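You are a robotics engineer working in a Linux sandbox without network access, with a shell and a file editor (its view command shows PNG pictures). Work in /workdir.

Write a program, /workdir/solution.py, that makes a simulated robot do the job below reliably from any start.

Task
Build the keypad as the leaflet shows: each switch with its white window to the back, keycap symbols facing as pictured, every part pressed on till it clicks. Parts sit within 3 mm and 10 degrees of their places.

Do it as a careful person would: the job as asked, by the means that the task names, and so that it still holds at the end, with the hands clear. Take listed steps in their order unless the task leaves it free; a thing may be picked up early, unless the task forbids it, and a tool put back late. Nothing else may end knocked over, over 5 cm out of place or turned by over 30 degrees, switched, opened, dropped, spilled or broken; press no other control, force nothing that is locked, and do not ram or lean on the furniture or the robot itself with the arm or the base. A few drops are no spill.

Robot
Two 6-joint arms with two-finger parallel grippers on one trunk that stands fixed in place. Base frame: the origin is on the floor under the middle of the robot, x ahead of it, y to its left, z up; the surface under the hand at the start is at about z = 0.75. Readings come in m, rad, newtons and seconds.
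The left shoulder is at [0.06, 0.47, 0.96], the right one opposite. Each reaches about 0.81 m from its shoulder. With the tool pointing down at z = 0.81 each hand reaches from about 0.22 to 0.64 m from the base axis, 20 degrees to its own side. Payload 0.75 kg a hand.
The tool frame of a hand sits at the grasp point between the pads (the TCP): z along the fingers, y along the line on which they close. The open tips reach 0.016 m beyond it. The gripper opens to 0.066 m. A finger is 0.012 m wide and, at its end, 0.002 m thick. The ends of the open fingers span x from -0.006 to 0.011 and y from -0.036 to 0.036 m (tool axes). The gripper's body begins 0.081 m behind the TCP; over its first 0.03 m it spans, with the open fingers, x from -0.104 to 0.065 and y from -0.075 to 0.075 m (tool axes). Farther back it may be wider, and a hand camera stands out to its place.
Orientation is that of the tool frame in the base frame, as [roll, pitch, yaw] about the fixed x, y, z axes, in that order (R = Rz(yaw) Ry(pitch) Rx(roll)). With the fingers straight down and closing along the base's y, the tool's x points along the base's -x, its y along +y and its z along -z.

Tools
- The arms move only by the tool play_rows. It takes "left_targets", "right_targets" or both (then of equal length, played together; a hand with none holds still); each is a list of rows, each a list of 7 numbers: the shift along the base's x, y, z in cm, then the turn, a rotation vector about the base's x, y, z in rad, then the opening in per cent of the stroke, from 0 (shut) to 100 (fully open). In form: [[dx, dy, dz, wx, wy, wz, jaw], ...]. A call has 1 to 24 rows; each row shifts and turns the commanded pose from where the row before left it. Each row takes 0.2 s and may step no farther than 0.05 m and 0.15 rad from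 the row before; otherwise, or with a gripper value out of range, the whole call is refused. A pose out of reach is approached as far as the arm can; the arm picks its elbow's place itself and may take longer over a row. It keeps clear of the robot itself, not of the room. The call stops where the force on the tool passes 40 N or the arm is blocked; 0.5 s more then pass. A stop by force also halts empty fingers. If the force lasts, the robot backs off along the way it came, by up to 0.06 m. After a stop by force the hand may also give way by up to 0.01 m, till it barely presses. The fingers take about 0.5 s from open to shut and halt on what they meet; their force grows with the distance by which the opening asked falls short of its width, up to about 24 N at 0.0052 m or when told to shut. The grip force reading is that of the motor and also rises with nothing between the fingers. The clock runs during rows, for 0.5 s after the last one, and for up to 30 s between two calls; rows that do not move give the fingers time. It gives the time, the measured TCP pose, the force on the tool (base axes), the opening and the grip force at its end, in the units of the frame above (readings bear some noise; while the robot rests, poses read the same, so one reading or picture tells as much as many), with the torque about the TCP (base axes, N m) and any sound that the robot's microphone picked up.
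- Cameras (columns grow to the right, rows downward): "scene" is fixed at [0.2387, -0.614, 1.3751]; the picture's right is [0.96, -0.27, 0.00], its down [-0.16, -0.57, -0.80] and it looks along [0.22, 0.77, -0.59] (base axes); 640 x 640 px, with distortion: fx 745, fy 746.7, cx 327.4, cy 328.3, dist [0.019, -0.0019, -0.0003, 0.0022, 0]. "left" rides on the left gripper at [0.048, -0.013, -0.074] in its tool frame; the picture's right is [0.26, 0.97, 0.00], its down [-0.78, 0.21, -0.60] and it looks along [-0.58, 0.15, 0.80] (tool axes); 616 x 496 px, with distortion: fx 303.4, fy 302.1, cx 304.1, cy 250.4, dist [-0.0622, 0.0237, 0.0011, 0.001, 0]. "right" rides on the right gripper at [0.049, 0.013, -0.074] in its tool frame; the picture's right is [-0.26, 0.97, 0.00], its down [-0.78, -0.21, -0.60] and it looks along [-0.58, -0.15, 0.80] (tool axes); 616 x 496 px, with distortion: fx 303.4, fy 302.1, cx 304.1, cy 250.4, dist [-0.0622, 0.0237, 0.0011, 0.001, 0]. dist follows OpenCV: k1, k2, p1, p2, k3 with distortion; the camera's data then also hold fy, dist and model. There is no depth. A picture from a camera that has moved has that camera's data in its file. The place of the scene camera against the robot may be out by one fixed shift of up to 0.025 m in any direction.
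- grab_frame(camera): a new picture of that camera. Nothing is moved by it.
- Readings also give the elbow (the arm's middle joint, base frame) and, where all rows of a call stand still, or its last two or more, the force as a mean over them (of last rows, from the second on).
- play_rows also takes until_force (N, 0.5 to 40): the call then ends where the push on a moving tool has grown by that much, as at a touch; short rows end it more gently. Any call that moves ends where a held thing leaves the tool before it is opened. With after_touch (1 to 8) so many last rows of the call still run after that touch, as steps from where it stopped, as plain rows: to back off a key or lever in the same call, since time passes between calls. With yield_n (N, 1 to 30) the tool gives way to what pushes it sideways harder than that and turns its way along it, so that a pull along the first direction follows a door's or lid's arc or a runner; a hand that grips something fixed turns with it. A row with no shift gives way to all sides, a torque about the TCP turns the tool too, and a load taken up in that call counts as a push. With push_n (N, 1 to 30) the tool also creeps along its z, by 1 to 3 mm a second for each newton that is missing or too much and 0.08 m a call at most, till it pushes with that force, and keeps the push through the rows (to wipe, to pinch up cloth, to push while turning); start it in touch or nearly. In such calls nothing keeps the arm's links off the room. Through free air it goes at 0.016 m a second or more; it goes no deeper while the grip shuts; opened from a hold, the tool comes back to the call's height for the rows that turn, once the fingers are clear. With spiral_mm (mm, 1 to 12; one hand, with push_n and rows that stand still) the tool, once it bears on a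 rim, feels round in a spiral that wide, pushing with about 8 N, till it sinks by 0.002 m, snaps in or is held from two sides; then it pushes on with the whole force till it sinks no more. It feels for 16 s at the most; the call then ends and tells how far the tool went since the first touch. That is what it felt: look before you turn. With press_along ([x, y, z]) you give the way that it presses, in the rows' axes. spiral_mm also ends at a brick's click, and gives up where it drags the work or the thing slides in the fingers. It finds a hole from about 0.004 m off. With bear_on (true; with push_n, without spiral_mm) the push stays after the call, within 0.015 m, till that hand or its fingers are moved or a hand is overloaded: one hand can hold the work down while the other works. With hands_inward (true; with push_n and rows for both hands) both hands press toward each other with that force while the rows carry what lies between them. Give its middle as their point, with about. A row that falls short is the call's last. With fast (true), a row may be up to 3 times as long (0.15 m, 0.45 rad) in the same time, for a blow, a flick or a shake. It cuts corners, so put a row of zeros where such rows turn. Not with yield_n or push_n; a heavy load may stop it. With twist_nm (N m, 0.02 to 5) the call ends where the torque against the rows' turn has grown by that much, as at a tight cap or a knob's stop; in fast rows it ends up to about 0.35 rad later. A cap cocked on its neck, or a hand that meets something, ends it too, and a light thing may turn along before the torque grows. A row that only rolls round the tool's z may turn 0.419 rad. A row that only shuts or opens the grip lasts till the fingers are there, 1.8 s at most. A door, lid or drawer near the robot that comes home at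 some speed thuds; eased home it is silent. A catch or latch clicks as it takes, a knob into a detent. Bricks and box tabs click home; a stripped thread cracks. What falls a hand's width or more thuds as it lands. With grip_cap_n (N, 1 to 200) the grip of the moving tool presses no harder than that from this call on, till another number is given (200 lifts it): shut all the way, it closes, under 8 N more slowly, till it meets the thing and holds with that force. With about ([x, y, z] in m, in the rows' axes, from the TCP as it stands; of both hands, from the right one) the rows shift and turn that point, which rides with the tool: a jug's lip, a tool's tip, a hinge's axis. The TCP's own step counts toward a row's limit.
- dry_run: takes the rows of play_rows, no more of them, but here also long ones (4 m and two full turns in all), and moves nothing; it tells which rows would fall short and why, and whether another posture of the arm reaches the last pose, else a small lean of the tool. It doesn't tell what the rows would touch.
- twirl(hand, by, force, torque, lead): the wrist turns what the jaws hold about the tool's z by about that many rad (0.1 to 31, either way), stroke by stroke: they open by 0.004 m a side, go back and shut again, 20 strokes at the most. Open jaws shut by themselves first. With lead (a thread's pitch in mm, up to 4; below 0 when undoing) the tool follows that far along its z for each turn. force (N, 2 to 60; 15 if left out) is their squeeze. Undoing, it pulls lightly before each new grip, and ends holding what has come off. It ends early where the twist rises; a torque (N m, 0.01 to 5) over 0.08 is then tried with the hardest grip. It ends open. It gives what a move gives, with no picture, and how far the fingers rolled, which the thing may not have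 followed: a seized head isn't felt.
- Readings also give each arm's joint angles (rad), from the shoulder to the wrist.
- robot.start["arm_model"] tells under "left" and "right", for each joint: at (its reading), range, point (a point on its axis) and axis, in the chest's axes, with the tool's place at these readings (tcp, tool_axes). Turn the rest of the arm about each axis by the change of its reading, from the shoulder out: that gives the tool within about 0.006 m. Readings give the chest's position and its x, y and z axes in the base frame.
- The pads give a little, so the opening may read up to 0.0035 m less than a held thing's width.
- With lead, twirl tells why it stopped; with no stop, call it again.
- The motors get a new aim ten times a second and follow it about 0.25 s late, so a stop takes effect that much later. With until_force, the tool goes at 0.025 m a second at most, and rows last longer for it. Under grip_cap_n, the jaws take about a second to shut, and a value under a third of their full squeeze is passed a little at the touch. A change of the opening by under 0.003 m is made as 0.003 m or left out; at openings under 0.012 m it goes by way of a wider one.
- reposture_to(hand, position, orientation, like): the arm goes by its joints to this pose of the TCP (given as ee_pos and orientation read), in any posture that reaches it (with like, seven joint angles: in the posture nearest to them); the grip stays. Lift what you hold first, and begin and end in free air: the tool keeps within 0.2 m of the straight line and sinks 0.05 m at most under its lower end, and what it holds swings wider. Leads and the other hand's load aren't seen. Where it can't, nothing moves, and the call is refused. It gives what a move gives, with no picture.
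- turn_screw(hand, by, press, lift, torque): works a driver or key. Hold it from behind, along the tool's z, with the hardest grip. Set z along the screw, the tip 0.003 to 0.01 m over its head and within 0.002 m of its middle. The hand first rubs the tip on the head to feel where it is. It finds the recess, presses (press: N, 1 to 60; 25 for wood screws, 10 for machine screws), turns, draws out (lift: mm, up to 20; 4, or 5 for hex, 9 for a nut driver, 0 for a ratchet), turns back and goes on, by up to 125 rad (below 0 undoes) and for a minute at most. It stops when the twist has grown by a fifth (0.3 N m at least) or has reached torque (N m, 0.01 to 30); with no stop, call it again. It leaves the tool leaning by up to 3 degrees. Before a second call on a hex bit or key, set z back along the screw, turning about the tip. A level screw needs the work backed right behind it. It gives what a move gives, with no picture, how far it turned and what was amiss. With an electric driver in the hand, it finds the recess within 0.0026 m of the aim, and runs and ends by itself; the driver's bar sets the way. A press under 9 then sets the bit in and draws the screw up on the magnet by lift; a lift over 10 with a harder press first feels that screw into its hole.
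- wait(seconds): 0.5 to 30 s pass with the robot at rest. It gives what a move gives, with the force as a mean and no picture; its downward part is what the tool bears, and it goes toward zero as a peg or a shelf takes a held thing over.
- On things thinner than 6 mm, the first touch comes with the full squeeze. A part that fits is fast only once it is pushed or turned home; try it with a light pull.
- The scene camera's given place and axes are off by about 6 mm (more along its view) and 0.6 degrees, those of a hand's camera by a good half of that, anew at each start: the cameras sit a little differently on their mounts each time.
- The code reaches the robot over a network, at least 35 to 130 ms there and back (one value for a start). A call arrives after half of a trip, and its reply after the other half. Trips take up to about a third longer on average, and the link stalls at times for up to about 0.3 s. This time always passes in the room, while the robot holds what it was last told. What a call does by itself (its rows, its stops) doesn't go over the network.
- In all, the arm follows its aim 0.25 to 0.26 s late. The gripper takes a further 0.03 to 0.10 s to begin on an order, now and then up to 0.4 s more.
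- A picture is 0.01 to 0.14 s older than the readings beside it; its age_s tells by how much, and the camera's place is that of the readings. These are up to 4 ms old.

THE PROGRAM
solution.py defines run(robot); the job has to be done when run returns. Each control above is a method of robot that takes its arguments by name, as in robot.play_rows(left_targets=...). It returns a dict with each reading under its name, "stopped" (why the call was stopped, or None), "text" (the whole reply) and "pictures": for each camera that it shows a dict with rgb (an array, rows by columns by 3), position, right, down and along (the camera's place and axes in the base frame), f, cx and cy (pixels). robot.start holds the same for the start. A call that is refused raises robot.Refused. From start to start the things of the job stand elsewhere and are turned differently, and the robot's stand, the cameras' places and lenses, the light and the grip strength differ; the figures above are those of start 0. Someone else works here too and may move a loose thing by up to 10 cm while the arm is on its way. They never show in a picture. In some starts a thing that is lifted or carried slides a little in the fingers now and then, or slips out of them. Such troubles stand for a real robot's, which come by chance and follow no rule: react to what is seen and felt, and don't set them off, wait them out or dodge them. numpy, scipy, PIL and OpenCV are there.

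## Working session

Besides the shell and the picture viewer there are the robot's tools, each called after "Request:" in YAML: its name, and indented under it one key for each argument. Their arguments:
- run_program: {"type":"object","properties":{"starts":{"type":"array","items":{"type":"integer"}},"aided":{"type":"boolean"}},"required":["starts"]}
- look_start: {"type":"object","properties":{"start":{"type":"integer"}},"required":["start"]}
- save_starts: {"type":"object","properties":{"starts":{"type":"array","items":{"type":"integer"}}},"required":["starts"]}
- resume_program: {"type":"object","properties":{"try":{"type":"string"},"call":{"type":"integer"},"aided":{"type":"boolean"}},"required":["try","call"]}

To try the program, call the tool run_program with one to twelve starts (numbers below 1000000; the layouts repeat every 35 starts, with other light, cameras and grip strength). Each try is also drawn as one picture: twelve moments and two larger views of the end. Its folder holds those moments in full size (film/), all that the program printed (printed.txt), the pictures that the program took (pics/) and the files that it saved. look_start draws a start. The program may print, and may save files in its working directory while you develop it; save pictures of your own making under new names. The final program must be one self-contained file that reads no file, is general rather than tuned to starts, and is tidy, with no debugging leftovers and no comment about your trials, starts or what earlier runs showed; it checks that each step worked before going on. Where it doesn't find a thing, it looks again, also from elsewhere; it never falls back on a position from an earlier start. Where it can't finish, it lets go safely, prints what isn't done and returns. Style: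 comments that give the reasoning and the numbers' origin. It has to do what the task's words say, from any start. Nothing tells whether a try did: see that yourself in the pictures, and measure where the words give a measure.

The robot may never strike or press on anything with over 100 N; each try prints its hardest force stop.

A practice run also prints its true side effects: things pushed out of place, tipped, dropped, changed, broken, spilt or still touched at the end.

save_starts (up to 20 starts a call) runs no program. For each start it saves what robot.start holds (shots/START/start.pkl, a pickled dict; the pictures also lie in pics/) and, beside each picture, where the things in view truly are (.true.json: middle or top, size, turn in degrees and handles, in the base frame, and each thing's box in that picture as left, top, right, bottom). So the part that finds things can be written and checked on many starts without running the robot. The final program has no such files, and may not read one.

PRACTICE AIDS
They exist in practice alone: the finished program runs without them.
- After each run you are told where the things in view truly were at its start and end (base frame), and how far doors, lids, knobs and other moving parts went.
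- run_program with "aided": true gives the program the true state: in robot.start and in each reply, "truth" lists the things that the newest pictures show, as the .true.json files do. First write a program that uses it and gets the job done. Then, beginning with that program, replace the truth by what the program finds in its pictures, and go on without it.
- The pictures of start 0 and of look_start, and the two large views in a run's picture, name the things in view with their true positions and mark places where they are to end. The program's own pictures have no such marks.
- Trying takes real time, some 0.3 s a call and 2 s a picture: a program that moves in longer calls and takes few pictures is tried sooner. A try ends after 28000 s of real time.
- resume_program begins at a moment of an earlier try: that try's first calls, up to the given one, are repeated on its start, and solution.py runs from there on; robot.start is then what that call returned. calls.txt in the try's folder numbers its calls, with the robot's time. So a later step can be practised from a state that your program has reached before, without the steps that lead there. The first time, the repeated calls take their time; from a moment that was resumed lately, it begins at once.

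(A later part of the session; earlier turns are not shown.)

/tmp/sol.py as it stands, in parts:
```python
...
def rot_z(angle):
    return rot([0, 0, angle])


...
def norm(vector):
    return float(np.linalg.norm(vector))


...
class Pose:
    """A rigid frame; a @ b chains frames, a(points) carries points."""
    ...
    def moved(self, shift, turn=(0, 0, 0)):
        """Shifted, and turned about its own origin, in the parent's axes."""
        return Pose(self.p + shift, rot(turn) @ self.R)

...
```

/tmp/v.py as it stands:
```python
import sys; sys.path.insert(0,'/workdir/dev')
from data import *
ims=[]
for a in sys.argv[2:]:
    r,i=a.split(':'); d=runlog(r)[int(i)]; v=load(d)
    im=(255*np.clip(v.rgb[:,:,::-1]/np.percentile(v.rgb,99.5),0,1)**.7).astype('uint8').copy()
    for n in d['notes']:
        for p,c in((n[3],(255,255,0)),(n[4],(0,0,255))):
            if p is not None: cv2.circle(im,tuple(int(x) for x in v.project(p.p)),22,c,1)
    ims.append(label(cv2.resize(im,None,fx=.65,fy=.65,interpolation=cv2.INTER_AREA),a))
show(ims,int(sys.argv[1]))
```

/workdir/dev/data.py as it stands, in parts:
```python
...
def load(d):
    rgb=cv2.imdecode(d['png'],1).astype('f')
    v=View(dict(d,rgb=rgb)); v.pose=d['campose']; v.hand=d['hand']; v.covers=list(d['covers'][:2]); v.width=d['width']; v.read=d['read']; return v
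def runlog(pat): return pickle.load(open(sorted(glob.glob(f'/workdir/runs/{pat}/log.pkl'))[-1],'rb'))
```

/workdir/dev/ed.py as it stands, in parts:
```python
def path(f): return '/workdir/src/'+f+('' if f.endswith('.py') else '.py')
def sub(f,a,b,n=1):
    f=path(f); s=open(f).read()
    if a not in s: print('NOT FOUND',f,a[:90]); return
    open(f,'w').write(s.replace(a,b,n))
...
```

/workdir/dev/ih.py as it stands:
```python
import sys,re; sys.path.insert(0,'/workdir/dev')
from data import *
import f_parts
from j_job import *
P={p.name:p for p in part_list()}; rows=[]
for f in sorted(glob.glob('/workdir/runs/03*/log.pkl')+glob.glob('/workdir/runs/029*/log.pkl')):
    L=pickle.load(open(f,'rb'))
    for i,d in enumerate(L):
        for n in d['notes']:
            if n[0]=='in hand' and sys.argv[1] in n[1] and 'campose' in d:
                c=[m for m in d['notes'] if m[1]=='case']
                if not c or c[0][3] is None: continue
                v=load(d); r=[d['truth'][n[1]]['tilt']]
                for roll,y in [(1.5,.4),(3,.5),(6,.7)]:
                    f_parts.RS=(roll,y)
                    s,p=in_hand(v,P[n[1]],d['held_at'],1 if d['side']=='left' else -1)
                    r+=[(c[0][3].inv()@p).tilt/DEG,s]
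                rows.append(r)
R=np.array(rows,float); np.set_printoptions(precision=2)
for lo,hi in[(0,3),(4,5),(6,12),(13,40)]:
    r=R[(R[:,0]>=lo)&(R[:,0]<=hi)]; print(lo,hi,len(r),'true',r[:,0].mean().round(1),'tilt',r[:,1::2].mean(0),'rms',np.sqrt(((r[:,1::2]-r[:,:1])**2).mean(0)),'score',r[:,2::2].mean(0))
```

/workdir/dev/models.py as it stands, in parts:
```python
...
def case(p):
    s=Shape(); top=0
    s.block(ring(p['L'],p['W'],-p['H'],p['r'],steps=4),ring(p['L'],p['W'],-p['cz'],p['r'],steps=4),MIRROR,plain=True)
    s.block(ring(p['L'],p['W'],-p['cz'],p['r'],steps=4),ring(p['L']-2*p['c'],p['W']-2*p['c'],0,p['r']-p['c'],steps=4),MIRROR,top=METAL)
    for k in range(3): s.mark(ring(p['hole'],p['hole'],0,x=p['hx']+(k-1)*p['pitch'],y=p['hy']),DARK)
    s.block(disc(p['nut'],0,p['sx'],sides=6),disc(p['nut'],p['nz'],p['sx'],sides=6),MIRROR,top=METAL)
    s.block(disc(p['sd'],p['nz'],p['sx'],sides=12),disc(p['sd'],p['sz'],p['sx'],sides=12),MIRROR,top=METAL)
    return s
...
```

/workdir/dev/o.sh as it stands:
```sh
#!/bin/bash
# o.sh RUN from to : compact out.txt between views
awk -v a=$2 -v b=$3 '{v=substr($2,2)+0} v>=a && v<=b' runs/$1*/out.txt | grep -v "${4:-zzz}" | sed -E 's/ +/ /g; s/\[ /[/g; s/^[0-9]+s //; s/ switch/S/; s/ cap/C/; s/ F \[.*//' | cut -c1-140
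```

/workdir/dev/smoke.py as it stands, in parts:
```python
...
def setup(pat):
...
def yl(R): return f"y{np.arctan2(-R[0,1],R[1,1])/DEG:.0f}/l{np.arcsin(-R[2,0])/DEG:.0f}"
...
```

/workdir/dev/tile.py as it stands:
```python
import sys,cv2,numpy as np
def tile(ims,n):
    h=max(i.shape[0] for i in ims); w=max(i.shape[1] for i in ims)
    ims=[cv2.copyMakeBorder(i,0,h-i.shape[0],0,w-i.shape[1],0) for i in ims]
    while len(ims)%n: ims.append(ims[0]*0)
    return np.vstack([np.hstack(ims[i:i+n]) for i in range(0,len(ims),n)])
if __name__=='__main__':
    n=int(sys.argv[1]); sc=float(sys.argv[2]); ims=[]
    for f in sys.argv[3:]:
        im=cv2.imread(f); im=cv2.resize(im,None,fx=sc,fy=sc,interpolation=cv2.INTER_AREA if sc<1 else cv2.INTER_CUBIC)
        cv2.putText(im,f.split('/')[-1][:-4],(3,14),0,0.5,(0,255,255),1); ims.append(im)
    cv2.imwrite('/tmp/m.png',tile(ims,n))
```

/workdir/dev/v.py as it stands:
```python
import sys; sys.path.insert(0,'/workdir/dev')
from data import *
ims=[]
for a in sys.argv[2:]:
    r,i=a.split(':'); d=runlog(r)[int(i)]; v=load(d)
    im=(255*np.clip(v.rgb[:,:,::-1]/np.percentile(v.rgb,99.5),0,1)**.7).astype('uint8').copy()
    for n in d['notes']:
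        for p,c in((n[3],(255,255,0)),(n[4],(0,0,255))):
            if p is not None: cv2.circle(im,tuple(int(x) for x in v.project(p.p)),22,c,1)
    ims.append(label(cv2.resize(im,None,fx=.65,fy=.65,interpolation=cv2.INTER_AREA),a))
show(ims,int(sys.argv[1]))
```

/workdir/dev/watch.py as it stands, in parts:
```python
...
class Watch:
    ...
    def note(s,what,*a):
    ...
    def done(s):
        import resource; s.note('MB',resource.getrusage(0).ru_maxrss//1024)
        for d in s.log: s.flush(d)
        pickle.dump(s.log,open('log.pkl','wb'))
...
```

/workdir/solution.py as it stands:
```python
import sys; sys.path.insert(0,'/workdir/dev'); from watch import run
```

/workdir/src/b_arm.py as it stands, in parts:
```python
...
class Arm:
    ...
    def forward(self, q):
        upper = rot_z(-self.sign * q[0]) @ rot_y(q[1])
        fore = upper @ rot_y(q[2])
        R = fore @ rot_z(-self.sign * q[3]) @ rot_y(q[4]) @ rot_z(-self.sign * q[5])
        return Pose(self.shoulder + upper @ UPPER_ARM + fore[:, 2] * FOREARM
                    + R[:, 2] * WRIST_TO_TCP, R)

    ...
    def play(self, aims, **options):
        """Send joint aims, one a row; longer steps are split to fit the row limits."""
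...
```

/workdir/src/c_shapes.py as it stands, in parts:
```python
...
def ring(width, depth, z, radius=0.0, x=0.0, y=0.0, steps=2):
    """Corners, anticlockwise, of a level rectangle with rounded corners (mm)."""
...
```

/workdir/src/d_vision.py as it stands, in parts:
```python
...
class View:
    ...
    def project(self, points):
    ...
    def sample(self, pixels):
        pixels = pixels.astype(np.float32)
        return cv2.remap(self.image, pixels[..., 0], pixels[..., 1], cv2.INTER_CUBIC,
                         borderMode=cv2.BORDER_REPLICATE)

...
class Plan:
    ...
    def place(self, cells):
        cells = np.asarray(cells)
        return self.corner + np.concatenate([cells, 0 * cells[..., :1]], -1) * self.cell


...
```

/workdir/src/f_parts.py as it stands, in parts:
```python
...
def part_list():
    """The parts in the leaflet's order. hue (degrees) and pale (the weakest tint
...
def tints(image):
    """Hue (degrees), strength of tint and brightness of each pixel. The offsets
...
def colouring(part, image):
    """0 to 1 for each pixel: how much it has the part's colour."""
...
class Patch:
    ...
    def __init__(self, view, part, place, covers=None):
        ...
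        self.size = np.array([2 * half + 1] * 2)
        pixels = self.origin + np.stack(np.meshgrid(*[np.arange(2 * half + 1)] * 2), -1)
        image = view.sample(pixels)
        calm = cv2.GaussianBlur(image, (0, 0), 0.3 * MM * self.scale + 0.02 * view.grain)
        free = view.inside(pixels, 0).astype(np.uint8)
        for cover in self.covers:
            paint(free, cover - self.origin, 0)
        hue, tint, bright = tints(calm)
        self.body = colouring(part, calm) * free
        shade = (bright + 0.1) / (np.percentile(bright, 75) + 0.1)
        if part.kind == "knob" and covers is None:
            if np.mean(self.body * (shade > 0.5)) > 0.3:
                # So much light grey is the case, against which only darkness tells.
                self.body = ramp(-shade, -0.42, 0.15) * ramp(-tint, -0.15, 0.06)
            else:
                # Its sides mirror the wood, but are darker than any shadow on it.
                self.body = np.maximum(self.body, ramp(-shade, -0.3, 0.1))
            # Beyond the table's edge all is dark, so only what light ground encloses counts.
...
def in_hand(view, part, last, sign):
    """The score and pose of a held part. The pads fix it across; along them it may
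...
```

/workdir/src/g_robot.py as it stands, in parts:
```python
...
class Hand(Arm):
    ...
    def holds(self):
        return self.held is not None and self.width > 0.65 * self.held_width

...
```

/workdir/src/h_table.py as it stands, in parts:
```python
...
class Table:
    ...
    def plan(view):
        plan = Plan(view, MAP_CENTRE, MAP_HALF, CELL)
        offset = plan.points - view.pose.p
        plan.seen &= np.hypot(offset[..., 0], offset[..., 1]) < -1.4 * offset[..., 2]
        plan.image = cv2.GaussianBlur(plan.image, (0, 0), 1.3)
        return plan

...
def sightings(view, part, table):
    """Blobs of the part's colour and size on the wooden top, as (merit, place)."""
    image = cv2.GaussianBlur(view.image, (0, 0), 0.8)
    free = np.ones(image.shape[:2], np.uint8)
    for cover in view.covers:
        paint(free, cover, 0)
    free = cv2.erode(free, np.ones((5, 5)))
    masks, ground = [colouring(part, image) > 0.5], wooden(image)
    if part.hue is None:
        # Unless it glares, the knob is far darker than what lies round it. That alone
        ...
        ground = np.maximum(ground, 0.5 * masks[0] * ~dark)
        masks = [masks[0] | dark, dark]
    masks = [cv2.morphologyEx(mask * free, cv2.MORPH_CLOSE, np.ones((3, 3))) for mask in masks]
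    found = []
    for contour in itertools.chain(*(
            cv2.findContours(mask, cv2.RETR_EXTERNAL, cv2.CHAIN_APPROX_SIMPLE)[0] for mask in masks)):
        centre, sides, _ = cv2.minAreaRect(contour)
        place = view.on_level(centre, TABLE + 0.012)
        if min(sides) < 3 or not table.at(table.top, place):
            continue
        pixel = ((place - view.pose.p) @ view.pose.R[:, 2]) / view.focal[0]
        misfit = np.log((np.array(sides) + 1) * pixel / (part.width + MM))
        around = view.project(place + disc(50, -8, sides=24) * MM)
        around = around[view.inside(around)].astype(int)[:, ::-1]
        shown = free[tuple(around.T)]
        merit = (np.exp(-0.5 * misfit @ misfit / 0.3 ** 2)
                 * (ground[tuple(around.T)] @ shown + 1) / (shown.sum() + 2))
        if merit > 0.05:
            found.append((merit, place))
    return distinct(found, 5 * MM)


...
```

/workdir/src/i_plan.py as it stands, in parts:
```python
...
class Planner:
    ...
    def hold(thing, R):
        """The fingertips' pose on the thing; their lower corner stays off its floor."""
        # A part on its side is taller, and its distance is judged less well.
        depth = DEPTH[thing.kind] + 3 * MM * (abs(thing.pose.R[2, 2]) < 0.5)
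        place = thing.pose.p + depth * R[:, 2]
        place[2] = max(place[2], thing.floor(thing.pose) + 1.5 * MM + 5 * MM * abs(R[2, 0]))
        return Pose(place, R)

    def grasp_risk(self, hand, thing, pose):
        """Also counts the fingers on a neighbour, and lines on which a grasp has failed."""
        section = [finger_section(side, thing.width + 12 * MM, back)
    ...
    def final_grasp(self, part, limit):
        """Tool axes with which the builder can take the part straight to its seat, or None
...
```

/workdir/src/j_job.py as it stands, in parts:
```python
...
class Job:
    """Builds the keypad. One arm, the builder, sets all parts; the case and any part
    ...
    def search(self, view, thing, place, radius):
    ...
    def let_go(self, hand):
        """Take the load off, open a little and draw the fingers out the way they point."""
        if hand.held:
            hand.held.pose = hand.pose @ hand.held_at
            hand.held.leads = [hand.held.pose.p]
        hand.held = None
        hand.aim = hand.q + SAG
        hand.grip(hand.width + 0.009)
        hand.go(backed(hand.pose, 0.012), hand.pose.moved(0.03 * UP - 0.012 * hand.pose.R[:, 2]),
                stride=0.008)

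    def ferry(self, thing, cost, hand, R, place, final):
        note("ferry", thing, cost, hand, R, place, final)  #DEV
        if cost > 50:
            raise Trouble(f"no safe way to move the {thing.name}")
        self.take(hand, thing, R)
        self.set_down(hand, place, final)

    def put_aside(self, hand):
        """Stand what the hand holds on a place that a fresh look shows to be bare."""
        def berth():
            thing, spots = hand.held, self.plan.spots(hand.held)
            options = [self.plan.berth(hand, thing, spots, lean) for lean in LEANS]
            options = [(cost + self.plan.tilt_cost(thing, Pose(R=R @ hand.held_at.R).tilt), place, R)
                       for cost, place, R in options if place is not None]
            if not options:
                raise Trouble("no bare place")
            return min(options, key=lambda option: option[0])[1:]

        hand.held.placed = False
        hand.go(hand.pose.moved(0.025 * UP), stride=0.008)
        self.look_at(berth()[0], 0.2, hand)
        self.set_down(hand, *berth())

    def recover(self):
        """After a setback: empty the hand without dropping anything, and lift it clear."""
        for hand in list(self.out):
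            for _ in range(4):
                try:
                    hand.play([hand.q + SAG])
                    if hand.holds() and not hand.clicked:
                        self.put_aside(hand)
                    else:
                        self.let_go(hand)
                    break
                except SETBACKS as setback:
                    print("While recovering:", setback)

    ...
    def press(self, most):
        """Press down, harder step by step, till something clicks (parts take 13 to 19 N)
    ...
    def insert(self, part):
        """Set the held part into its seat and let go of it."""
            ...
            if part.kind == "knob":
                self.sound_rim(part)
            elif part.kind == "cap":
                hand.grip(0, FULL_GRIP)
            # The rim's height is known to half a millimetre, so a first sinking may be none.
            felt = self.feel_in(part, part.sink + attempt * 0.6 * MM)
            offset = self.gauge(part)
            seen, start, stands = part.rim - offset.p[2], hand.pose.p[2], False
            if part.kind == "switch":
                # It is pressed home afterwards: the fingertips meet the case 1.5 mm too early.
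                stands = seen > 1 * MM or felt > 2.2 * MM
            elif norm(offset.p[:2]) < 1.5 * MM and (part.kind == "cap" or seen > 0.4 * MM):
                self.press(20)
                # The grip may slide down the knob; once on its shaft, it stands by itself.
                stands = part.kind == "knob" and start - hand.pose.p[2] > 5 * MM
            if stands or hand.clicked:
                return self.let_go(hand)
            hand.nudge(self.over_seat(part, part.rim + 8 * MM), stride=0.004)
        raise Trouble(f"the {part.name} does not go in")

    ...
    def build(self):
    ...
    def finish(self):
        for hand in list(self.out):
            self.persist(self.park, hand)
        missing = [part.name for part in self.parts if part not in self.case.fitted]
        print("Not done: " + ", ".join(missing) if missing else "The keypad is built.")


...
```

```bash
cd /workdir && bash dev/o.sh 041_start44 46 52 "track case\|in hand"; echo; bash dev/o.sh 041_start124 50 66 "track case" | head -50; echo;  bash dev/o.sh 041_start139 64 76 "track case"; bash dev/o.sh 041_start139 90 93 "track case"; python dev/v.py 3 041_start44:47 041_start44:50 041_start139:68 041_start139:75 041_start139:93 041_start124:55
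```

```text
v46 spot purpleS 1.52 [495.9 395.7 758.1] y56 T27 ERR [-0.1 2.7 0.1] y5 T33
v46 ferry purpleS 1.6 left y145/l15 -> [410. 400. 750.] y60/l42
v47 track purpleS 1.67 [495.6 396.4 759.7] y55 T34 ERR [-0.4 3.4 1.7] y4 T33
v48 track purpleS 1.68 [495.5 395.9 760.4] y54 T34 ERR [-0.5 2.9 2.4] y3 T33
v48 gripped purpleS 14.5 [-0.4 -0.1 1. ]
v48 set down purpleS [1.7 0.3 11.3] [-10.4 3. 24.6] 5.7
v48 SETBACK stopped in row 1 (left hand): the force on the tool passed its limit at 40 N (the readings are from after the stop); the command
v49 spot case 0.72 [359.3 211.6 771.7] y-151 T0 ERR [2.3 16.6 -0.3] y3 T0
v50 spot purpleS 1.48 [401.6 387.4 758.3] y-32 T26 ERR [-0.4 4.4 0.3] y2 T33
v50 ferry purpleS 1.3 left y-122/l-0 -> [300. 110. 750.] y-60/l-27
v51 track purpleS 1.51 [402.2 386.2 758.7] y-30 T31 ERR [0.2 3.2 0.7] y4 T33
v52 track purpleS 1.59 [401.7 385.5 757.5] y-31 T37 ERR [-0.3 2.5 -0.5] y3 T33
v52 gripped purpleS 14.7 [-0.7 -0.1 -0.2]
v52 set down purpleS [-0.6 -0.3 -1. ] [-8.6 12.6 9.4] 10.64

v50 track yellowC 1.59 [297.9 26.4 757.3] y-91 T1 ERR [3.9 2.4 2.3] y-1 T0
v50 floor 0.29 [-8.1 12.2 15.9]
v50 gripped yellowC 17.2 [-0.9 0.3 0.4]
v51 in hand yellowC 1.43 [0.8 0.1 -0.3] [-1. 1.4]
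v51 gauge [-4.7 -1.3 59.6] [-0.3 -0.6 -1.1] TRUE [-2.6 -1.5 57. ] y-1 T2
v52 in hand yellowC 1.45 [1.1 -0. -1. ] [-1. 1.4]
v52 gauge [-1.1 -1.2 28.1] [0.6 0.5 -0.5] TRUE [1.3 -0.4 24. ] y0 T2
v52 landed [-0.5 -1.2 4.5] [-3. 7.5 12.7]
v52 landed [-1. -1.9 4.5] [-0.7 2.8 8.5]
v52 landed [-2. -0.4 1.8] [0.7 -0.7 10.3]
v52 landed [-1.7 0.2 1.6] [-1.3 1.7 8.9]
v52 landed [-1.7 0.3 1.6] [-0.1 -1.3 8.2]
v53 in hand yellowC 1.5 [1.4 -0. -1.3] [-0.8 1.8]
v53 gauge [-2.2 -0.8 16.6] [1.3 0.5 0.9] TRUE [-0.5 0.1 13. ] y1 T2
v54 in hand yellowC 1.49 [1.4 0. -1.3] [-0.4 2.4]
v54 gauge [-0.4 0.4 19.2] [-0.4 0.3 0.7] TRUE [1.7 0.3 15. ] y0 T2
v54 landed [-0.4 -0.7 4.4] [-4. 6.2 11.6]
v54 landed [-2. -1. 1.6] [-2. 1. 10.7]
v54 landed [-2.1 -0.9 1.7] [-2.4 2. 9.8]
v54 landed [-1.3 -0.1 1.8] [-0.5 -1.7 8.1]
v54 landed [-1. 0.5 1.7] [0.3 -1.7 7.8]
v55 in hand yellowC 1.52 [1.4 0. -1.3] [-0.7 2.1]
v55 gauge [-2.1 -0.3 15.6] [-0.3 -0.9 0.5] TRUE [0.3 0. 13. ] y1 T2
v56 in hand yellowC 1.51 [1.3 0. -1.2] [-0.4 2.2]
v56 gauge [-2.1 -2. 21.8] [-0.3 0.5 0.8] TRUE [-0.5 -1.2 18. ] y1 T2
v56 landed [-2.1 -0.8 2.2] [-2. 4.2 5. ]
v56 landed [-2.1 -0.9 1.9] [2.2 -5.9 8.7]
v56 landed [-1.6 -0.1 1.9] [0.2 -2.9 8.5]
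v56 landed [-1.2 0.1 2.2] [-0.1 -0.4 8.1]
v56 landed [-0.7 0.8 2.1] [-0.2 -2.5 6.8]
v57 in hand yellowC 1.51 [1.2 0.1 -0.8] [-0.6 2.1]
v57 gauge [-1.9 -0.3 15.5] [0.2 -1.1 0.4] TRUE [-0.2 -0.5 13. ] y1 T3
v58 in hand yellowC 1.48 [1.2 0.1 -0.9] [-0.5 2. ]
v58 gauge [2. 1.2 18.6] [-0.2 -0.7 0. ] TRUE [3.9 2.3 16. ] y1 T2
v58 landed [-1.2 -0.9 2.3] [-1.7 1.8 5.4]
v58 landed [-1. -0.6 0.6] [-1.7 5.9 7.2]
v58 landed [-0.9 -0.7 0.7] [-0.6 2.1 5.8]
v58 landed [-0.6 0.2 0.9] [-1.3 2.1 7.6]
v58 landed [-0.6 0.2 0.7] [0.6 -1.4 7.8]
v59 in hand yellowC 1.52 [1.4 0. -1.1] [-0.7 2.3]
v59 gauge [-2.4 -0.8 15.6] [0.3 -0.1 0.8] TRUE [-0.8 0.3 13. ] y1 T2
v59 SETBACK the yellowC does not go in
v60 set down yellowC [1.8 -0.2 2.9] [-1.6 3.2 11.8] 2.1
v61 spot case 0.6 [278.4 134.2 774.7] y55 T2 ERR [5.4 6.2 2.7] y-0 T0
v62 spot yellowC 1.41 [412.5 131.4 758.9] y-30 T1 ERR [2.5 4.4 3.9] y1 T0
v63 track yellowC 1.28 [411.8 131.1 760.8] y-31 T1 ERR [1.8 4.1 5.8] y-0 T0
v64 track yellowC 1.38 [412. 130.2 759.2] y-32 T1 ERR [2. 3.2 4.2] y-1 T0
v64 floor -1.55 [-8.9 8.4 8.3]
v64 gripped yellowC 17.4 [-0.7 0.7 -0.5]
v65 in hand yellowC 1.15 [0.2 -0.5 -0.3] [-1. -1.6]

v64 spot greenC 1.62 [285.3 -4.5 756.5] y-66 T0 ERR [3.3 -2.5 1.5] y-5 T0
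v65 track greenC 1.71 [285.6 -3.8 754.3] y-67 T1 ERR [3.6 -1.8 -0.7] y-6 T0
v66 track greenC 1.67 [284.9 -3.1 755.7] y-66 T1 ERR [2.9 -1.1 0.7] y-5 T0
v66 floor -0.5 [-4.4 7.2 12.5]
v66 gripped greenC 17.5 [0.3 -0. 0.2]
v67 in hand greenC 1.3 [0.5 0.1 -1.1] [-0.2 1.1]
v67 gauge [2.9 -3.7 60.7] [-0.5 0.3 0.5] TRUE [3.4 -3.5 60. ] y0 T1
v68 in hand greenC -0.09 [0.7 0.2 -1.4] [-0.2 2.2]
v68 SETBACK the greenC has turned in the fingers
v69 set down greenC [0. 0.4 1.4] [-6.2 15.4 9.4] 1.5
v70 spot case 0.72 [410.3 223.2 771.9] y-14 T1 ERR [2.3 -0.8 -0.1] y-5 T0
v71 spot greenC 1.84 [310. -10.3 754.9] y-60 T1 ERR [2. -1.3 -0.1] y-4 T0
v72 track greenC 1.69 [310.9 -9.1 756.5] y-60 T0 ERR [2.9 -0.1 1.5] y-4 T0
v73 track greenC 1.66 [310.4 -9.1 756.1] y-61 T0 ERR [2.4 -0.1 1.1] y-5 T0
v73 floor -1.72 [-0.9 0.3 9.5]
v73 gripped greenC 17.5 [0.3 -0.3 0.3]
v74 in hand greenC 1.18 [0. 0.2 -1.6] [-0.2 1.5]
v74 gauge [1.3 -1.3 59.1] [0.9 1.1 -0.4] TRUE [1.9 -0.7 59. ] y0 T1
v75 in hand greenC -0.03 [0.2 0.1 -1.8] [-0. 1.5]
v75 SETBACK the greenC has turned in the fingers
v76 set down greenC [0.4 -2.1 1. ] [-0.9 -0.7 3. ] 0.87
v90 track redC 1.84 [323.5 161.5 752.5] y-88 T1 ERR [3.5 -1.5 -2.5] y-5 T0
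v91 track redC 1.7 [322.6 162.1 754.6] y-88 T1 ERR [2.6 -0.9 -0.4] y-5 T0
v91 floor 0.69 [-5.8 7.4 16.7]
v91 gripped redC 17.5 [-0.9 0.3 -0.2]
v92 in hand redC 1.09 [1.8 0.1 0.5] [-1.6 1.4]
v92 gauge [-0.3 -2. 56.9] [1.4 1.1 -1.8] TRUE [0.3 -2. 56. ] y0 T9
v93 in hand redC 0.53 [1.9 0.2 0.7] [-1. 1.4]
v93 SETBACK the redC has turned in the fingers
```

View /tmp/m.png

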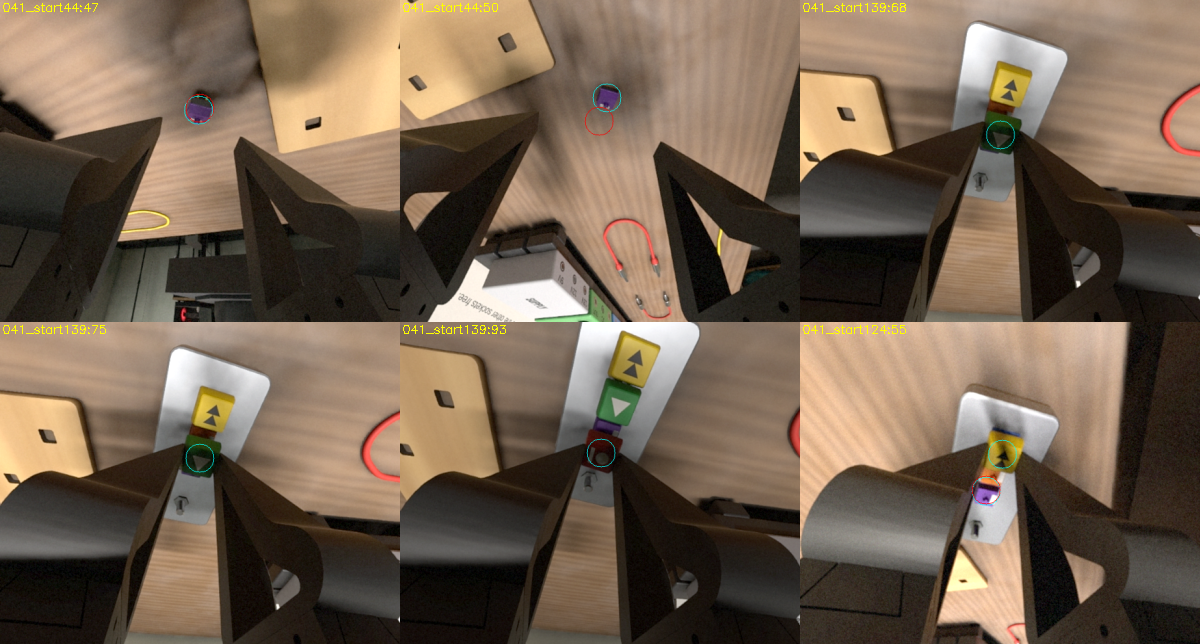

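```bash
cd /workdir && cat dev/data.py | head -40; cat > /tmp/gh.py <<'E'
import sys; sys.path.insert(0,'/workdir/dev')
from data import *
from j_job import *
import glob,re
P={p.name:p for p in part_list()}
out={}
for f in sorted(glob.glob('/workdir/runs/0[34]*/out.txt')):
    run=f.split('/')[-2]
    if run<'034': continue
    hits=[(int(m[1]),m[2],float(m[3])) for m in re.finditer(r' v(\d+) in hand (\w+ (?:cap|switch)) (-?[\d.]+)',open(f).read())]
    hits=[h for h in hits if h[2]<0.8]
    if not hits: continue
    L=runlog(run)
    for i,name,sc in hits:
        d=L[i]; v=load(d)
        n=[n for n in d['notes'] if n[0]=='in hand']
        if not n: continue
        pose=n[0][3]
        pts=pose(ring(11.5,11.5,4.7 if 'cap' in name else 5.3)*MM); pts=np.vstack([np.linspace(pts[k],pts[k-1],6) for k in range(4)])
        c=np.median(v.sample(v.project(pts)[None])[0],0)
        h,t,b=tints(c)
        print(run,i,name,sc,c.round(1),'hue %.0f tint %.2f br %.0f'%(h,t,b))
E
python /tmp/gh.py 2>&1 | tail -50
```

```text
import sys; sys.path.insert(0,'/workdir/src'); sys.path.insert(0,'/workdir/dev')
import pickle,glob,numpy as np,cv2
from tile import tile
np.set_printoptions(precision=1,suppress=True,linewidth=170)
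def logs(pat):
    out={}
    for f in sorted(glob.glob(f'/workdir/runs/{pat}/log.pkl')):
        out[f.split('/')[-2]]=pickle.load(open(f,'rb'))
    return out
def tr(d,name): return next((t for t in d['truth'] if t['name']==name),None)
def show(ims,n,f='/tmp/m.png'): cv2.imwrite(f,tile(ims,n))
def label(im,t): im=np.ascontiguousarray(im); cv2.putText(im,t,(2,11),0,0.4,(0,255,255),1); return im
from d_vision import *
def overlay(view,items,zoom=3,half=None,gam=.7,covers=None,pts=None):
    o,s=window(view,items,10)
    if half: o=(o+s//2-half); s=np.array([2*half,2*half])
    M=np.array([[zoom,0,(0.5-o[0])*zoom-.5],[0,zoom,(0.5-o[1])*zoom-.5]],float)
    im=cv2.warpAffine(view.rgb[:,:,::-1].astype('f'),M,tuple(int(v) for v in s*zoom),flags=cv2.INTER_CUBIC)
    im=(255*np.clip(im/max(np.percentile(im,99.7),1),0,1)**gam).astype('uint8')
    line=Outline(view,items,view.covers if covers is None else covers)
    for u in (view.project(line.points)-o+.5)*zoom-.5:
        cv2.circle(im,(int(u[0]*16),int(u[1]*16)),9 if zoom<4 else 14,(255,255,0),-1,cv2.LINE_AA,4)
    return im
def load(d):
    rgb=cv2.imdecode(d['png'],1).astype('f')
    v=View(dict(d,rgb=rgb)); v.pose=d['campose']; v.hand=d['hand']; v.covers=list(d['covers'][:2]); v.width=d['width']; v.read=d['read']; return v
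def runlog(pat): return pickle.load(open(sorted(glob.glob(f'/workdir/runs/{pat}/log.pkl'))[-1],'rb'))
034_start43 60 purple switch 0.73 [8.6 7.4 8.6] hue -70 tint 0.05 br 8
036_start105 33 orange switch 0.79 [15.4  9.8  5.1] hue 54 tint 0.16 br 10
036_start91 39 orange switch 0.11 [96.5 71.5 61.7] hue 39 tint 0.11 br 77
036_start94 69 green cap 0.59 [ 3.5 12.2  3.6] hue 158 tint 0.23 br 6
036_start94 77 green cap 0.65 [ 2.5 11.6  3.1] hue 161 tint 0.24 br 6
038_start124 38 orange switch 0.64 [44.3 28.  25.5] hue 30 tint 0.14 br 33
038_start133 89 green cap 0.41 [ 3.4 10.4  3.3] hue 158 tint 0.19 br 6
038_start134 50 purple switch 0.71 [6.3 4.3 9.3] hue -75 tint 0.14 br 7
038_start134 52 purple switch 0.38 [6.6 3.8 9. ] hue -68 tint 0.14 br 6
038_start134 60 purple switch 0.41 [5.1 3.3 7.6] hue -75 tint 0.13 br 5
038_start134 67 purple switch -0.0 [6.7 3.9 8. ] hue -61 tint 0.12 br 6
038_start134 68 purple switch 0.52 [6.5 3.9 7.8] hue -63 tint 0.11 br 6
038_start134 69 purple switch -0.03 [6.7 4.  7.4] hue -57 tint 0.10 br 6
038_start134 78 yellow cap 0.7 [22.7 17.7  2.6] hue 77 tint 0.28 br 14
038_start134 86 green cap -1.35 [2.  5.8 2. ] hue 164 tint 0.13 br 3
038_start134 93 green cap 0.1 [2.2 6.1 2.1] hue 164 tint 0.13 br 3
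038_start134 101 green cap -0.12 [2.  6.9 1.8] hue 159 tint 0.16 br 4
041_start124 32 orange switch 0.71 [39.4 30.  25.4] hue 41 tint 0.09 br 32
041_start139 68 green cap -0.09 [2.7 8.1 2.3] hue 157 tint 0.17 br 4
041_start139 75 green cap -0.03 [2.7 9.  2.5] hue 158 tint 0.19 br 5
041_start139 83 green cap -0.03 [2.2 8.  2. ] hue 158 tint 0.18 br 4
041_start139 93 red cap 0.53 [15.8  2.2  2. ] hue 27 tint 0.34 br 7
```

```bash
cd /workdir && cat dev/mask.py; python dev/mask.py 041_start139 67 68 83 93
```

```text
"""mask.py RUN view... : picture, body mask and stats round the noted part"""
import sys; sys.path.insert(0,'/workdir/dev')
from data import *
from j_job import *
L=runlog(sys.argv[1]); P={p.name:p for p in part_list()}; ims=[]
for i in map(int,sys.argv[2:]):
    d=L[i]; n=[n for n in d['notes'] if n[1]!='case'][0]; v=load(d); p=P[n[1]]
    c=np.array(d['truth'][n[1]]['centre']) if n[1] in d['truth'] else n[3].p
    pa=Patch(v,p,n[3].p,[v.covers[1 if d["side"]=="left" else 0]]) if n[0]=="in hand" else Patch(v,p,c); px=pa.origin+np.stack(np.meshgrid(*[np.arange(pa.size[0])]*2),-1); im=v.sample(px)
    h,t,b=tints(cv2.GaussianBlur(im,(0,0),1.5)); m=len(h)//2
    print(i,n[1],round(n[2],2),'centre hue/tint/bright',round(h[m,m+m//3]),round(t[m,m+m//3],2),round(b[m,m+m//3]),'border',[ (round(h[y,x]),round(float(t[y,x]),2),round(b[y,x])) for y,x in((3,3),(3,-3),(-3,3),(-3,-3))],'gains',d['gains']*100)
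    a=(im[...,::-1]*200/np.percentile(im,95)).clip(0,255).astype('uint8'); bb=np.repeat((pa.body*255).astype('uint8')[...,None],3,2)
    ims+=[label(cv2.resize(a,(170,170)),f'v{i}'),cv2.resize(bb,(170,170))]
show(ims,8)
67 green cap 1.3 centre hue/tint/bright 170 0.1 2 border [(52, 0.12, 26), (-109, 0.03, 95), (56, 0.15, 18), (54, 0.15, 8)] gains [ 96.8  99.8 105.8]
68 green cap -0.09 centre hue/tint/bright 177 0.09 2 border [(-109, 0.03, 68), (-110, 0.04, 88), (52, 0.13, 16), (53, 0.13, 6)] gains [ 96.8  99.8 105.8]
83 green cap -0.03 centre hue/tint/bright 174 0.09 1 border [(-112, 0.03, 63), (-110, 0.04, 84), (59, 0.14, 10), (58, 0.12, 5)] gains [ 96.8  99.8 105.8]
93 red cap 0.53 centre hue/tint/bright 23 0.16 2 border [(-112, 0.03, 71), (-109, 0.04, 86), (54, 0.16, 9), (47, 0.12, 4)] gains [ 96.8  99.8 105.8]
```

View /tmp/m.png

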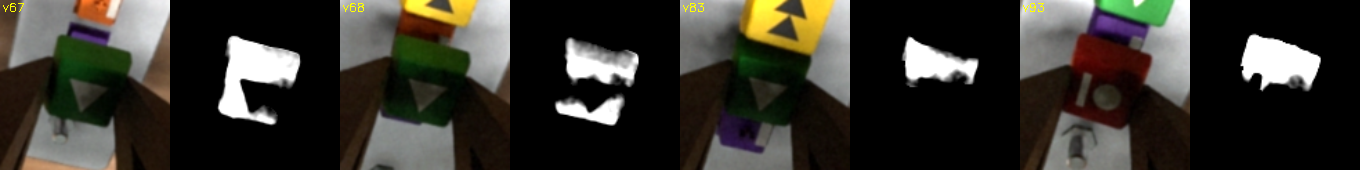

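```bash
cd /workdir && cat /tmp/ih.py; cat dev/ed.py; nproc
```

```text
import sys; sys.path.insert(0,'/workdir/dev')
from data import *
from j_job import *
import f_parts
from multiprocessing import Pool
def job(f):
    L=pickle.load(open(f,'rb')); out=[]; P={p.name:p for p in part_list()}
    for i,d in enumerate(L):
        for n in d['notes']:
            if n[0]!='in hand' or n[1] not in d['truth']: continue
            v=load(d); p=P[n[1]]; sign=1 if d['side']=='left' else -1
            calls=[]; orig=f_parts.fit
            def spy(*a,**k):
                r=orig(*a,**k); calls.append(r); return r
            f_parts.fit=spy; s,pose=in_hand(v,p,d['held_at'],sign); f_parts.fit=orig
            e=[c[1] for c in calls if c[0] is pose][0]
            t=d['truth'][n[1]]
            out.append((f.split('/')[1],i,n[1],s,e,calls[0][1],pose is calls[0][0],pose.tilt/DEG,calls[0][0].tilt/DEG,t['tilt']))
    return out
if __name__=='__main__':
    R=sum(Pool(2).map(job,sorted(glob.glob('runs/03[2346]*/log.pkl')),1),[])
    pickle.dump(R,open('/tmp/ih.pkl','wb'))
    for kind in('switch','cap','knob'):
        r=[x for x in R if kind in x[2]]; a=np.array([x[3:] for x in r],float); good=abs(a[:,4]-a[:,6])<6
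        print(kind,len(r),'good',good.sum(),'score',np.percentile(a[good,0],[0,2,10,50]).round(2).tolist(),'edges',np.percentile(a[good,1],[0,2,10,50]).round(2).tolist())
        for x,g in zip(r,good):
            if not g or not x[6] or (x[3]<1 and kind!='knob'): print('  ',*x[:3],*np.round(x[3:],2))
def path(f): return '/workdir/src/'+f+('' if f.endswith('.py') else '.py')
def sub(f,a,b,n=1):
    f=path(f); s=open(f).read()
    if a not in s: print('NOT FOUND',f,a[:90]); return
    open(f,'w').write(s.replace(a,b,n))
def between(f,a,b,new):
    f=path(f); s=open(f).read()
    if a not in s: print('NOT FOUND',f,a[:90]); return
    i=s.index(a); j=s.index(b,i) if b else len(s); open(f,'w').write(s[:i]+new+s[j:])
2
```

```bash
cd /workdir && cat > /tmp/ih2.py <<'E'
import sys; sys.path.insert(0,'/workdir/dev')
from data import *
from j_job import *
from multiprocessing import Pool
def job(f):
    L=pickle.load(open(f,'rb')); out=[]; P={p.name:p for p in part_list()}
    for i,d in enumerate(L):
        for n in d['notes']:
            if n[0]!='in hand' or n[1] not in d['truth'] or n[1]=='knob': continue
            v=load(d); p=P[n[1]]; sign=1 if d['side']=='left' else -1
            s,pose=in_hand(v,p,d['held_at'],sign)
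            t=d['truth'][n[1]]
            out.append((f.split('/')[1],i,n[1],s,pose.tilt/DEG,t['tilt'],*((v.hand.inv()@pose).p*1000)))
    return out
if __name__=='__main__':
    R=sum(Pool(2).map(job,sorted(glob.glob('runs/03[68]*/log.pkl')+glob.glob('runs/041*/log.pkl')),1),[])
    pickle.dump(R,open(sys.argv[1],'wb'))
    for name in sorted({x[2] for x in R}):
        a=np.array([x[3:] for x in R if x[2]==name],float); good=abs(a[:,1]-a[:,2])<6
        print(name,len(a),'good',good.sum(),'score',np.percentile(a[good,0],[0,2,10,50]).round(2).tolist(),'under .54:',(a[good,0]<.54).sum())
E
time python /tmp/ih2.py /tmp/a.pkl
cd dev && python - <<'E'
from ed import *
sub('f_parts','''        self.body = colouring(part, calm) * free
''','''        # A held part lies in deep shade. Brightened, its colour comes back; but so does
        # the brown of the fingers, which is too near to orange and yellow.
        dim = covers is not None and part.hue is not None and not 40 < part.hue < 100
        self.body = colouring(part, calm * (3 if dim else 1)) * free
''')
E
cd .. && python /tmp/ih2.py /tmp/b.pkl; python - <<'E'
import pickle,numpy as np
a=pickle.load(open('/tmp/a.pkl','rb'));b=pickle.load(open('/tmp/b.pkl','rb'))
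for x,y in zip(a,b):
    if np.linalg.norm(np.subtract(x[6:],y[6:]))>.5 or y[3]<x[3]-.12 or y[3]<.7: print(*x[:3],np.round(x[3:],1),np.round(y[3:],1))
E
```

```text
blue switch 79 good 79 score [0.91, 1.05, 1.19, 1.4] under .54: 0
green cap 64 good 64 score [-3.16, -0.4, 0.65, 1.47] under .54: 6
orange switch 94 good 92 score [0.61, 0.69, 1.06, 1.4] under .54: 0
purple switch 94 good 94 score [-0.03, 0.34, 1.01, 1.35] under .54: 5
red cap 51 good 48 score [0.84, 1.06, 1.41, 1.64] under .54: 0
yellow cap 76 good 63 score [0.71, 0.89, 1.15, 1.5] under .54: 0
blue switch 79 good 79 score [0.99, 1.08, 1.18, 1.39] under .54: 0
green cap 64 good 64 score [1.14, 1.16, 1.28, 1.51] under .54: 0
orange switch 94 good 92 score [0.61, 0.69, 1.06, 1.4] under .54: 0
purple switch 94 good 94 score [0.87, 0.97, 1.15, 1.38] under .54: 0
red cap 51 good 48 score [1.1, 1.31, 1.41, 1.63] under .54: 0
yellow cap 76 good 63 score [0.71, 0.89, 1.15, 1.5] under .54: 0
036_start105 33 orange switch [ 0.6  1.6  2.   0.5 -0.2 -1.1] [ 0.6  1.6  2.   0.5 -0.2 -1.1]
036_start91 39 orange switch [-0.7  9.8 24.   1.2  0.  -2.7] [-0.7  9.8 24.   1.2  0.  -2.7]
036_start94 69 green cap [ 0.6  1.3  2.   0.6 -0.1 -3.7] [ 1.1  1.4  2.  -0.4 -0.6 -2.1]
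038_start124 20 blue switch [ 1.   2.4  3.  -0.  -0.1 -1.7] [ 1.1  2.3  3.  -0.4  0.1 -1. ]
038_start124 38 orange switch [ 0.6  6.6 10.  -0.6 -0.4 -1.2] [ 0.6  6.6 10.  -0.6 -0.4 -1.2]
038_start134 52 purple switch [ 0.4  1.2  2.   0.4 -0.3 -1.7] [ 1.   0.1  2.  -1.6 -0.1 -0.1]
038_start135 79 red cap [ 1.6  0.9  1.  -0.3 -0.3 -1. ] [ 1.4  0.9  1.  -0.3 -0.3 -1. ]
041_start124 32 orange switch [ 0.7  4.2  4.  -0.3  0.  -0.3] [ 0.7  4.2  4.  -0.3  0.  -0.3]
041_start139 34 orange switch [ 0.7  7.2  0.  -1.9 -0.2 -2.1] [ 0.7  7.2  0.  -1.9 -0.2 -2.1]
real	0m22.029s
user	0m41.901s
sys	0m1.089s
```

```bash
cd /workdir && cat dev/watch.py | head -120; cat dev/sliptest.py | head -30
```

```text
"""Development wrapper: runs the job with logs (out.txt, trace.txt, log.pkl)."""
import sys,os,time,pickle,traceback; sys.path.insert(0,'/workdir/src'); sys.path.insert(0,'/workdir/dev')
import j_job
from j_job import *
np.set_printoptions(precision=1,suppress=True,linewidth=200)
def nm(n): return n.replace('key switch','switch').replace('keycap','cap').replace('volume ','').replace('keypad ','')
class Watch:
    def __init__(s,robot):
        s.T={}; s.log=[]; s.f=open('out.txt','w'); s.tf=open('trace.txt','w'); s.t=0; s.calls=0
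        s.truth(robot.start.get('truth')); j_job.note=s.note
        w=s
        def trace(h,rows,r):
            w.t=r['t']; print('   #',h.side[0],len(rows),np.sum(rows,0)[:3]*10,'->',h.pose.p*1000,'F',h.force,'w',round(h.width*1000,1),'aim-q',(h.aim-h.q)*1000,(r['stopped'] or '')[:80],[l for l in r['text'].splitlines() if l.startswith('heard')] or '',file=w.tf,flush=True)
        Arm.trace=trace
        Hand.saw=staticmethod(s.saw)
    def truth(s,t):
        if t: s.T.update({nm(x['name']):x for x in t})
    def saw(s,h,v,pic,truth):
        s.truth(truth)
        png=cv2.imencode('.png',np.clip(np.round(v.rgb),0,255).astype('uint8'))[1]
        if len(s.log)>=12: s.flush(s.log[-12])
        s.log.append(dict(pic,rgb=None,png=png,truth=dict(s.T),width=v.width,side=h.side,view=v,gains=h.gains,notes=[],held=h.held and h.held.name,held_at=h.held_at and Pose(h.held_at.p,h.held_at.R)))
    def rel(s,p):
        if p.name not in s.T or 'case' not in s.T: return ''
        c=s.T['case']; t=s.T[p.name]; c=Pose(c['centre'],rot_z(c['yaw']*DEG))
        return f"TRUE {(c.inv()(np.array(t['centre']))*1000-[0,0,5]-p.seat.p*1000*[1,1,0])} y{wrap(t['yaw']*DEG-c.yaw)/DEG:.0f} T{t['tilt']}"
    def err(s,p,pose):
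        if pose is None: return 'none'
        o=f"{pose.p*1000} y{pose.yaw/DEG:.0f} T{pose.tilt/DEG:.0f}"
        t=s.T.get(p.name)
        if t: o+=f" ERR {(pose.p-t['centre'])*1000-[0,0,5*(p.kind=='case')]} y{wrap(pose.yaw-t['yaw']*DEG)/DEG:.0f} T{t['tilt']}"
        return o
    def note(s,what,*a):
        def yl(R): return f"y{np.arctan2(-R[0,1],R[1,1])/DEG:.0f}/l{np.arcsin(-R[2,0])/DEG:.0f}"
        if what in('spot','track'):
            s.log[-1]['notes'].append((what,a[0].name,a[1],a[2],a[0].pose)); a=(a[0].name,round(a[1],2),s.err(a[0],a[2]))
        elif what=='in hand':
            s.log[-1]['notes'].append((what,a[0].name,a[1],a[3],None)); r=a[2].hand.inv()@a[3]
            a=(a[0].name,round(a[1],2),r.p*1000,rotvec(r.R@DOWN)[:2]/DEG if abs(wrap(Pose(R=r.R@DOWN).yaw))<1.6 else rotvec(r.R@pointing(np.pi))[:2]/DEG)
        elif what=='gauge': a=(a[1].p*1000,rotvec(a[1].R)/DEG,s.rel(a[0]),'F',a[2])
        elif what=='inspect': a=(a[0].name,round(a[1],2),a[2].p*1000,rotvec(a[2].R)/DEG,s.rel(a[0]))
        elif what=='SEATED': a=(a[0].name,s.rel(a[0]))
        elif what=='ferry': a=(a[0].name,round(a[1],1))+((a[2].side,yl(a[3]),'->',a[4]*1000,yl(a[5])) if a[1]<1e9 else ())
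        elif what=='survey':
            j=a[0]; t=j.plan.table; o=[f"leaflet {t.leaflet:.3f}"]
            for p in j.plan.loose+[j.case]:
                tr=s.T.get(p.name); o.append(p.name.replace(' switch','S').replace(' cap','C')+':'+','.join(f"{norm((l-tr['centre'])[:2])*1000:.0f}" if tr else str(l[:2]*1000) for l in p.leads))
            a=o; s.log[-1]['table']=dict(top=t.top,bare=t.bare.copy(),around=t.around.astype('f2'))
        a=[x.name if isinstance(x,Part) else round(float(x),2) if isinstance(x,(float,np.floating)) else np.array(x) if isinstance(x,list) and x and isinstance(x[0],float) else x for x in a]
        for f in (s.f,s.tf): print(f"{s.t:.0f}s v{len(s.log)-1}",what,*a,file=f,flush=True)
    def flush(s,d):
        v=d.pop('view',None)
        if v: d.update(campose=v.pose,hand=v.hand,read=v.read,covers=v.covers)
    def done(s):
        import resource; s.note('MB',resource.getrusage(0).ru_maxrss//1024)
        for d in s.log: s.flush(d)
        pickle.dump(s.log,open('log.pkl','wb'))
def run(robot):
    w=Watch(robot)
    try: j_job.run(robot)
    except Exception: w.note('CRASH',traceback.format_exc()); print('CRASH',traceback.format_exc()[-200:])
    finally: w.done()
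CAP = 9
def run(robot):
    def play(rows, **how):
        r = robot.play_rows(left_targets=rows, **how)
        print(round(r["t"],1), [round(x*1000) for x in r["left_ee_pos"]], round(r["left_grip_width"]*1000,1), r["left_gripper_force"], (r["stopped"] or "")[:70], [l for l in r["text"].splitlines() if l.startswith("heard")])
        return r
    play([[0,0,0,0,0,0,0]]*6, grip_cap_n=CAP)
    play([[0,0,1.56,0,0,0,0]]*2)
    play([[0,0,2,0,0,0,0]]*2+[[-.1,.4,0,0,0,.1,0]]*16)
    play([[0,0,0,0,0,0,0]]*6)
```

```bash
cd /workdir/dev && python - <<'E'
from ed import *
sub('j_job','''        hand.held = None
        hand.aim = hand.q + SAG
        hand.grip''','''        hand.held = None
        hand.play([hand.q + SAG])
        hand.grip''')
sub('j_job','''                    hand.play([hand.q + SAG])
                    if hand.holds() and not hand.clicked:
                        self.put_aside(hand)''','''                    if hand.holds() and not hand.clicked:
                        self.put_aside(hand)''')
sub('j_job','''        hand.held.placed = False
        hand.go(hand.pose.moved(0.025 * UP), stride=0.008)''','''        hand.held.placed = False
        hand.play([hand.q + SAG])
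        hand.go(hand.pose.moved(0.025 * UP), stride=0.008)''')
sub('j_job','''            elif norm(offset.p[:2]) < 1.5 * MM and (part.kind == "cap" or seen > 0.4 * MM):
                self.press(20)''','''            elif centred and (part.kind == "cap" or seen > 0.4 * MM):
                self.press(20)''')
sub('j_job','''            if part.kind == "switch":
                # It is pressed home afterwards''','''            # An offset that stays the same try after try is rather the picture's error.
            centred = norm(offset.p[:2]) < (1.5 + 0.5 * attempt) * MM
            if part.kind == "switch":
                # It is pressed home afterwards''')
sub('i_plan','''        place = thing.pose.p + depth * R[:, 2]
''','''        place = thing.pose.p + depth * R[:, 2]
        if thing.kind != "case" and abs(thing.pose.R[2, 2]) > 0.97:
            # A leaning pad meets a low part with its lower corner only. That has to be at
            # the part's middle, or the part is squeezed out forward.
            place[:2] += 4.5 * MM * R[:2, 2]
''')
sub('h_table','''        if min(sides) < 3 or not table.at(table.top, place):
            continue
''','''        # A dropped part may have rolled on to the grey bench at either side. The nearest
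        # things there that look like parts are 0.1 from the edge.
        aside = 0 < table.at(table.off, place) < 0.06 and 0.25 < place[0] < table.leaflet
        if min(sides) < 3 or not (aside or table.at(table.top, place)):
            continue
''')
sub('h_table','''        merit = (np.exp(-0.5 * misfit @ misfit / 0.3 ** 2)
                 * (ground[tuple(around.T)] @ shown + 1) / (shown.sum() + 2))
''','''        support = 0.3 if aside else (ground[tuple(around.T)] @ shown + 1) / (shown.sum() + 2)
        merit = support * np.exp(-0.5 * misfit @ misfit / 0.3 ** 2)
''')
sub('h_table','''"""Blobs of the part's colour and size on the wooden top, as (merit, place)."""''','''"""Blobs of the part's colour and size on the table, as (merit, place)."""''')
E
cd .. && cat > /tmp/s62.py <<'E'
import sys; sys.path.insert(0,'/workdir/dev')
from smoke import *
j,V=setup('041_start62'); pl=j.plan; p=j.parts[2]; L=runlog('041_start62')
for i in (44,45,46):
    v=load(L[i]); print(i,[(round(m,2),(x*1000).round()) for m,x in sightings(v,p,pl.table)]); s,pose=j.search(v,p,np.array([.448,-.187,.759]),.12); print(s,pose and (pose.p*1000,pose.tilt/DEG))
p.pose=pose; pl.builder=j.hands[1]
m=pl.ferry(j.hands,p); print(round(m[0],1),m[1].side,yl(m[2]),m[3]*1000,yl(m[4]),pl.final_grasp(p,3) is not None)
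E
python /tmp/s62.py
```

```text
44 [(np.float64(0.23), array([ 431., -257.,  762.]))]
1.692857007587318 (array([ 431.8, -256.3,  761.8]), np.float64(37.9090252570754))
45 [(np.float64(0.22), array([ 429., -257.,  762.]))]
1.6890715983163611 (array([ 429.6, -258. ,  758. ]), np.float64(36.19560289644004))
46 [(np.float64(0.3), array([ 429., -255.,  762.]))]
1.576396151681217 (array([ 428.7, -255.1,  759.6]), np.float64(36.09793206688901))
9.9 right y114/l-35 [ 310. -180.  750.] y60/l-27 False
```

```bash
cd /workdir && grep -n "left the tool" -A4 runs/041_start62/calls.txt | cut -c1-160 | head; sed -n '1,3p' runs/041_start62/calls.txt | cut -c1-160; awk '$0 ~ /31[0-9]\.[0-9]/' runs/041_start62/calls.txt | cut -c1-120 | head -20
cat > dev/resume.py <<'E'
"""Resume harness: DONE parts are taken as fitted; the case's pose comes from CASE."""
import sys; sys.path.insert(0,'/workdir/dev')
import watch
from watch import *
def make(done,case,upto=7):
    def run(robot):
        pics={s:robot.grab_frame(camera=s)['pictures'][s] for s in('left','right')}
        st=dict(robot.play_rows(left_targets=[[0,0,0,0,0,0,100]],right_targets=[[0,0,0,0,0,0,100]])); st['pictures']=pics
        class R:
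            start=st; play_rows=robot.play_rows; grab_frame=robot.grab_frame
        w=Watch(R)
        try:
            j=Job(R); j.case.fitted=j.parts[:done]; j.plan.loose=j.parts[done:]
            j.case.pose=Pose([case[0],case[1],.772],rot_z(case[2]*DEG)); j.parts=j.parts[done:upto]
            j.build(); j.finish()
        except Exception: w.note('CRASH',traceback.format_exc()); print('CRASH',traceback.format_exc()[-300:])
        finally: w.done()
    return run
E
echo "import sys; sys.path.insert(0,'/workdir/dev'); from resume import make; run=make(2,(.507,-.224,9),3)" > solution.py
```

```text
1 3.7 s play_rows
2 6.7 s play_rows
3 6.9 s grab_frame
177 312.4 s play_rows
178 313.3 s play_rows
179 314.5 s play_rows
180 316.4 s play_rows
181 318.1 s play_rows
182 318.3 s grab_frame
678 1311.7 s play_rows
679 1311.8 s grab_frame
680 1314.0 s play_rows
681 1314.1 s grab_frame
682 1319.0 s play_rows
```

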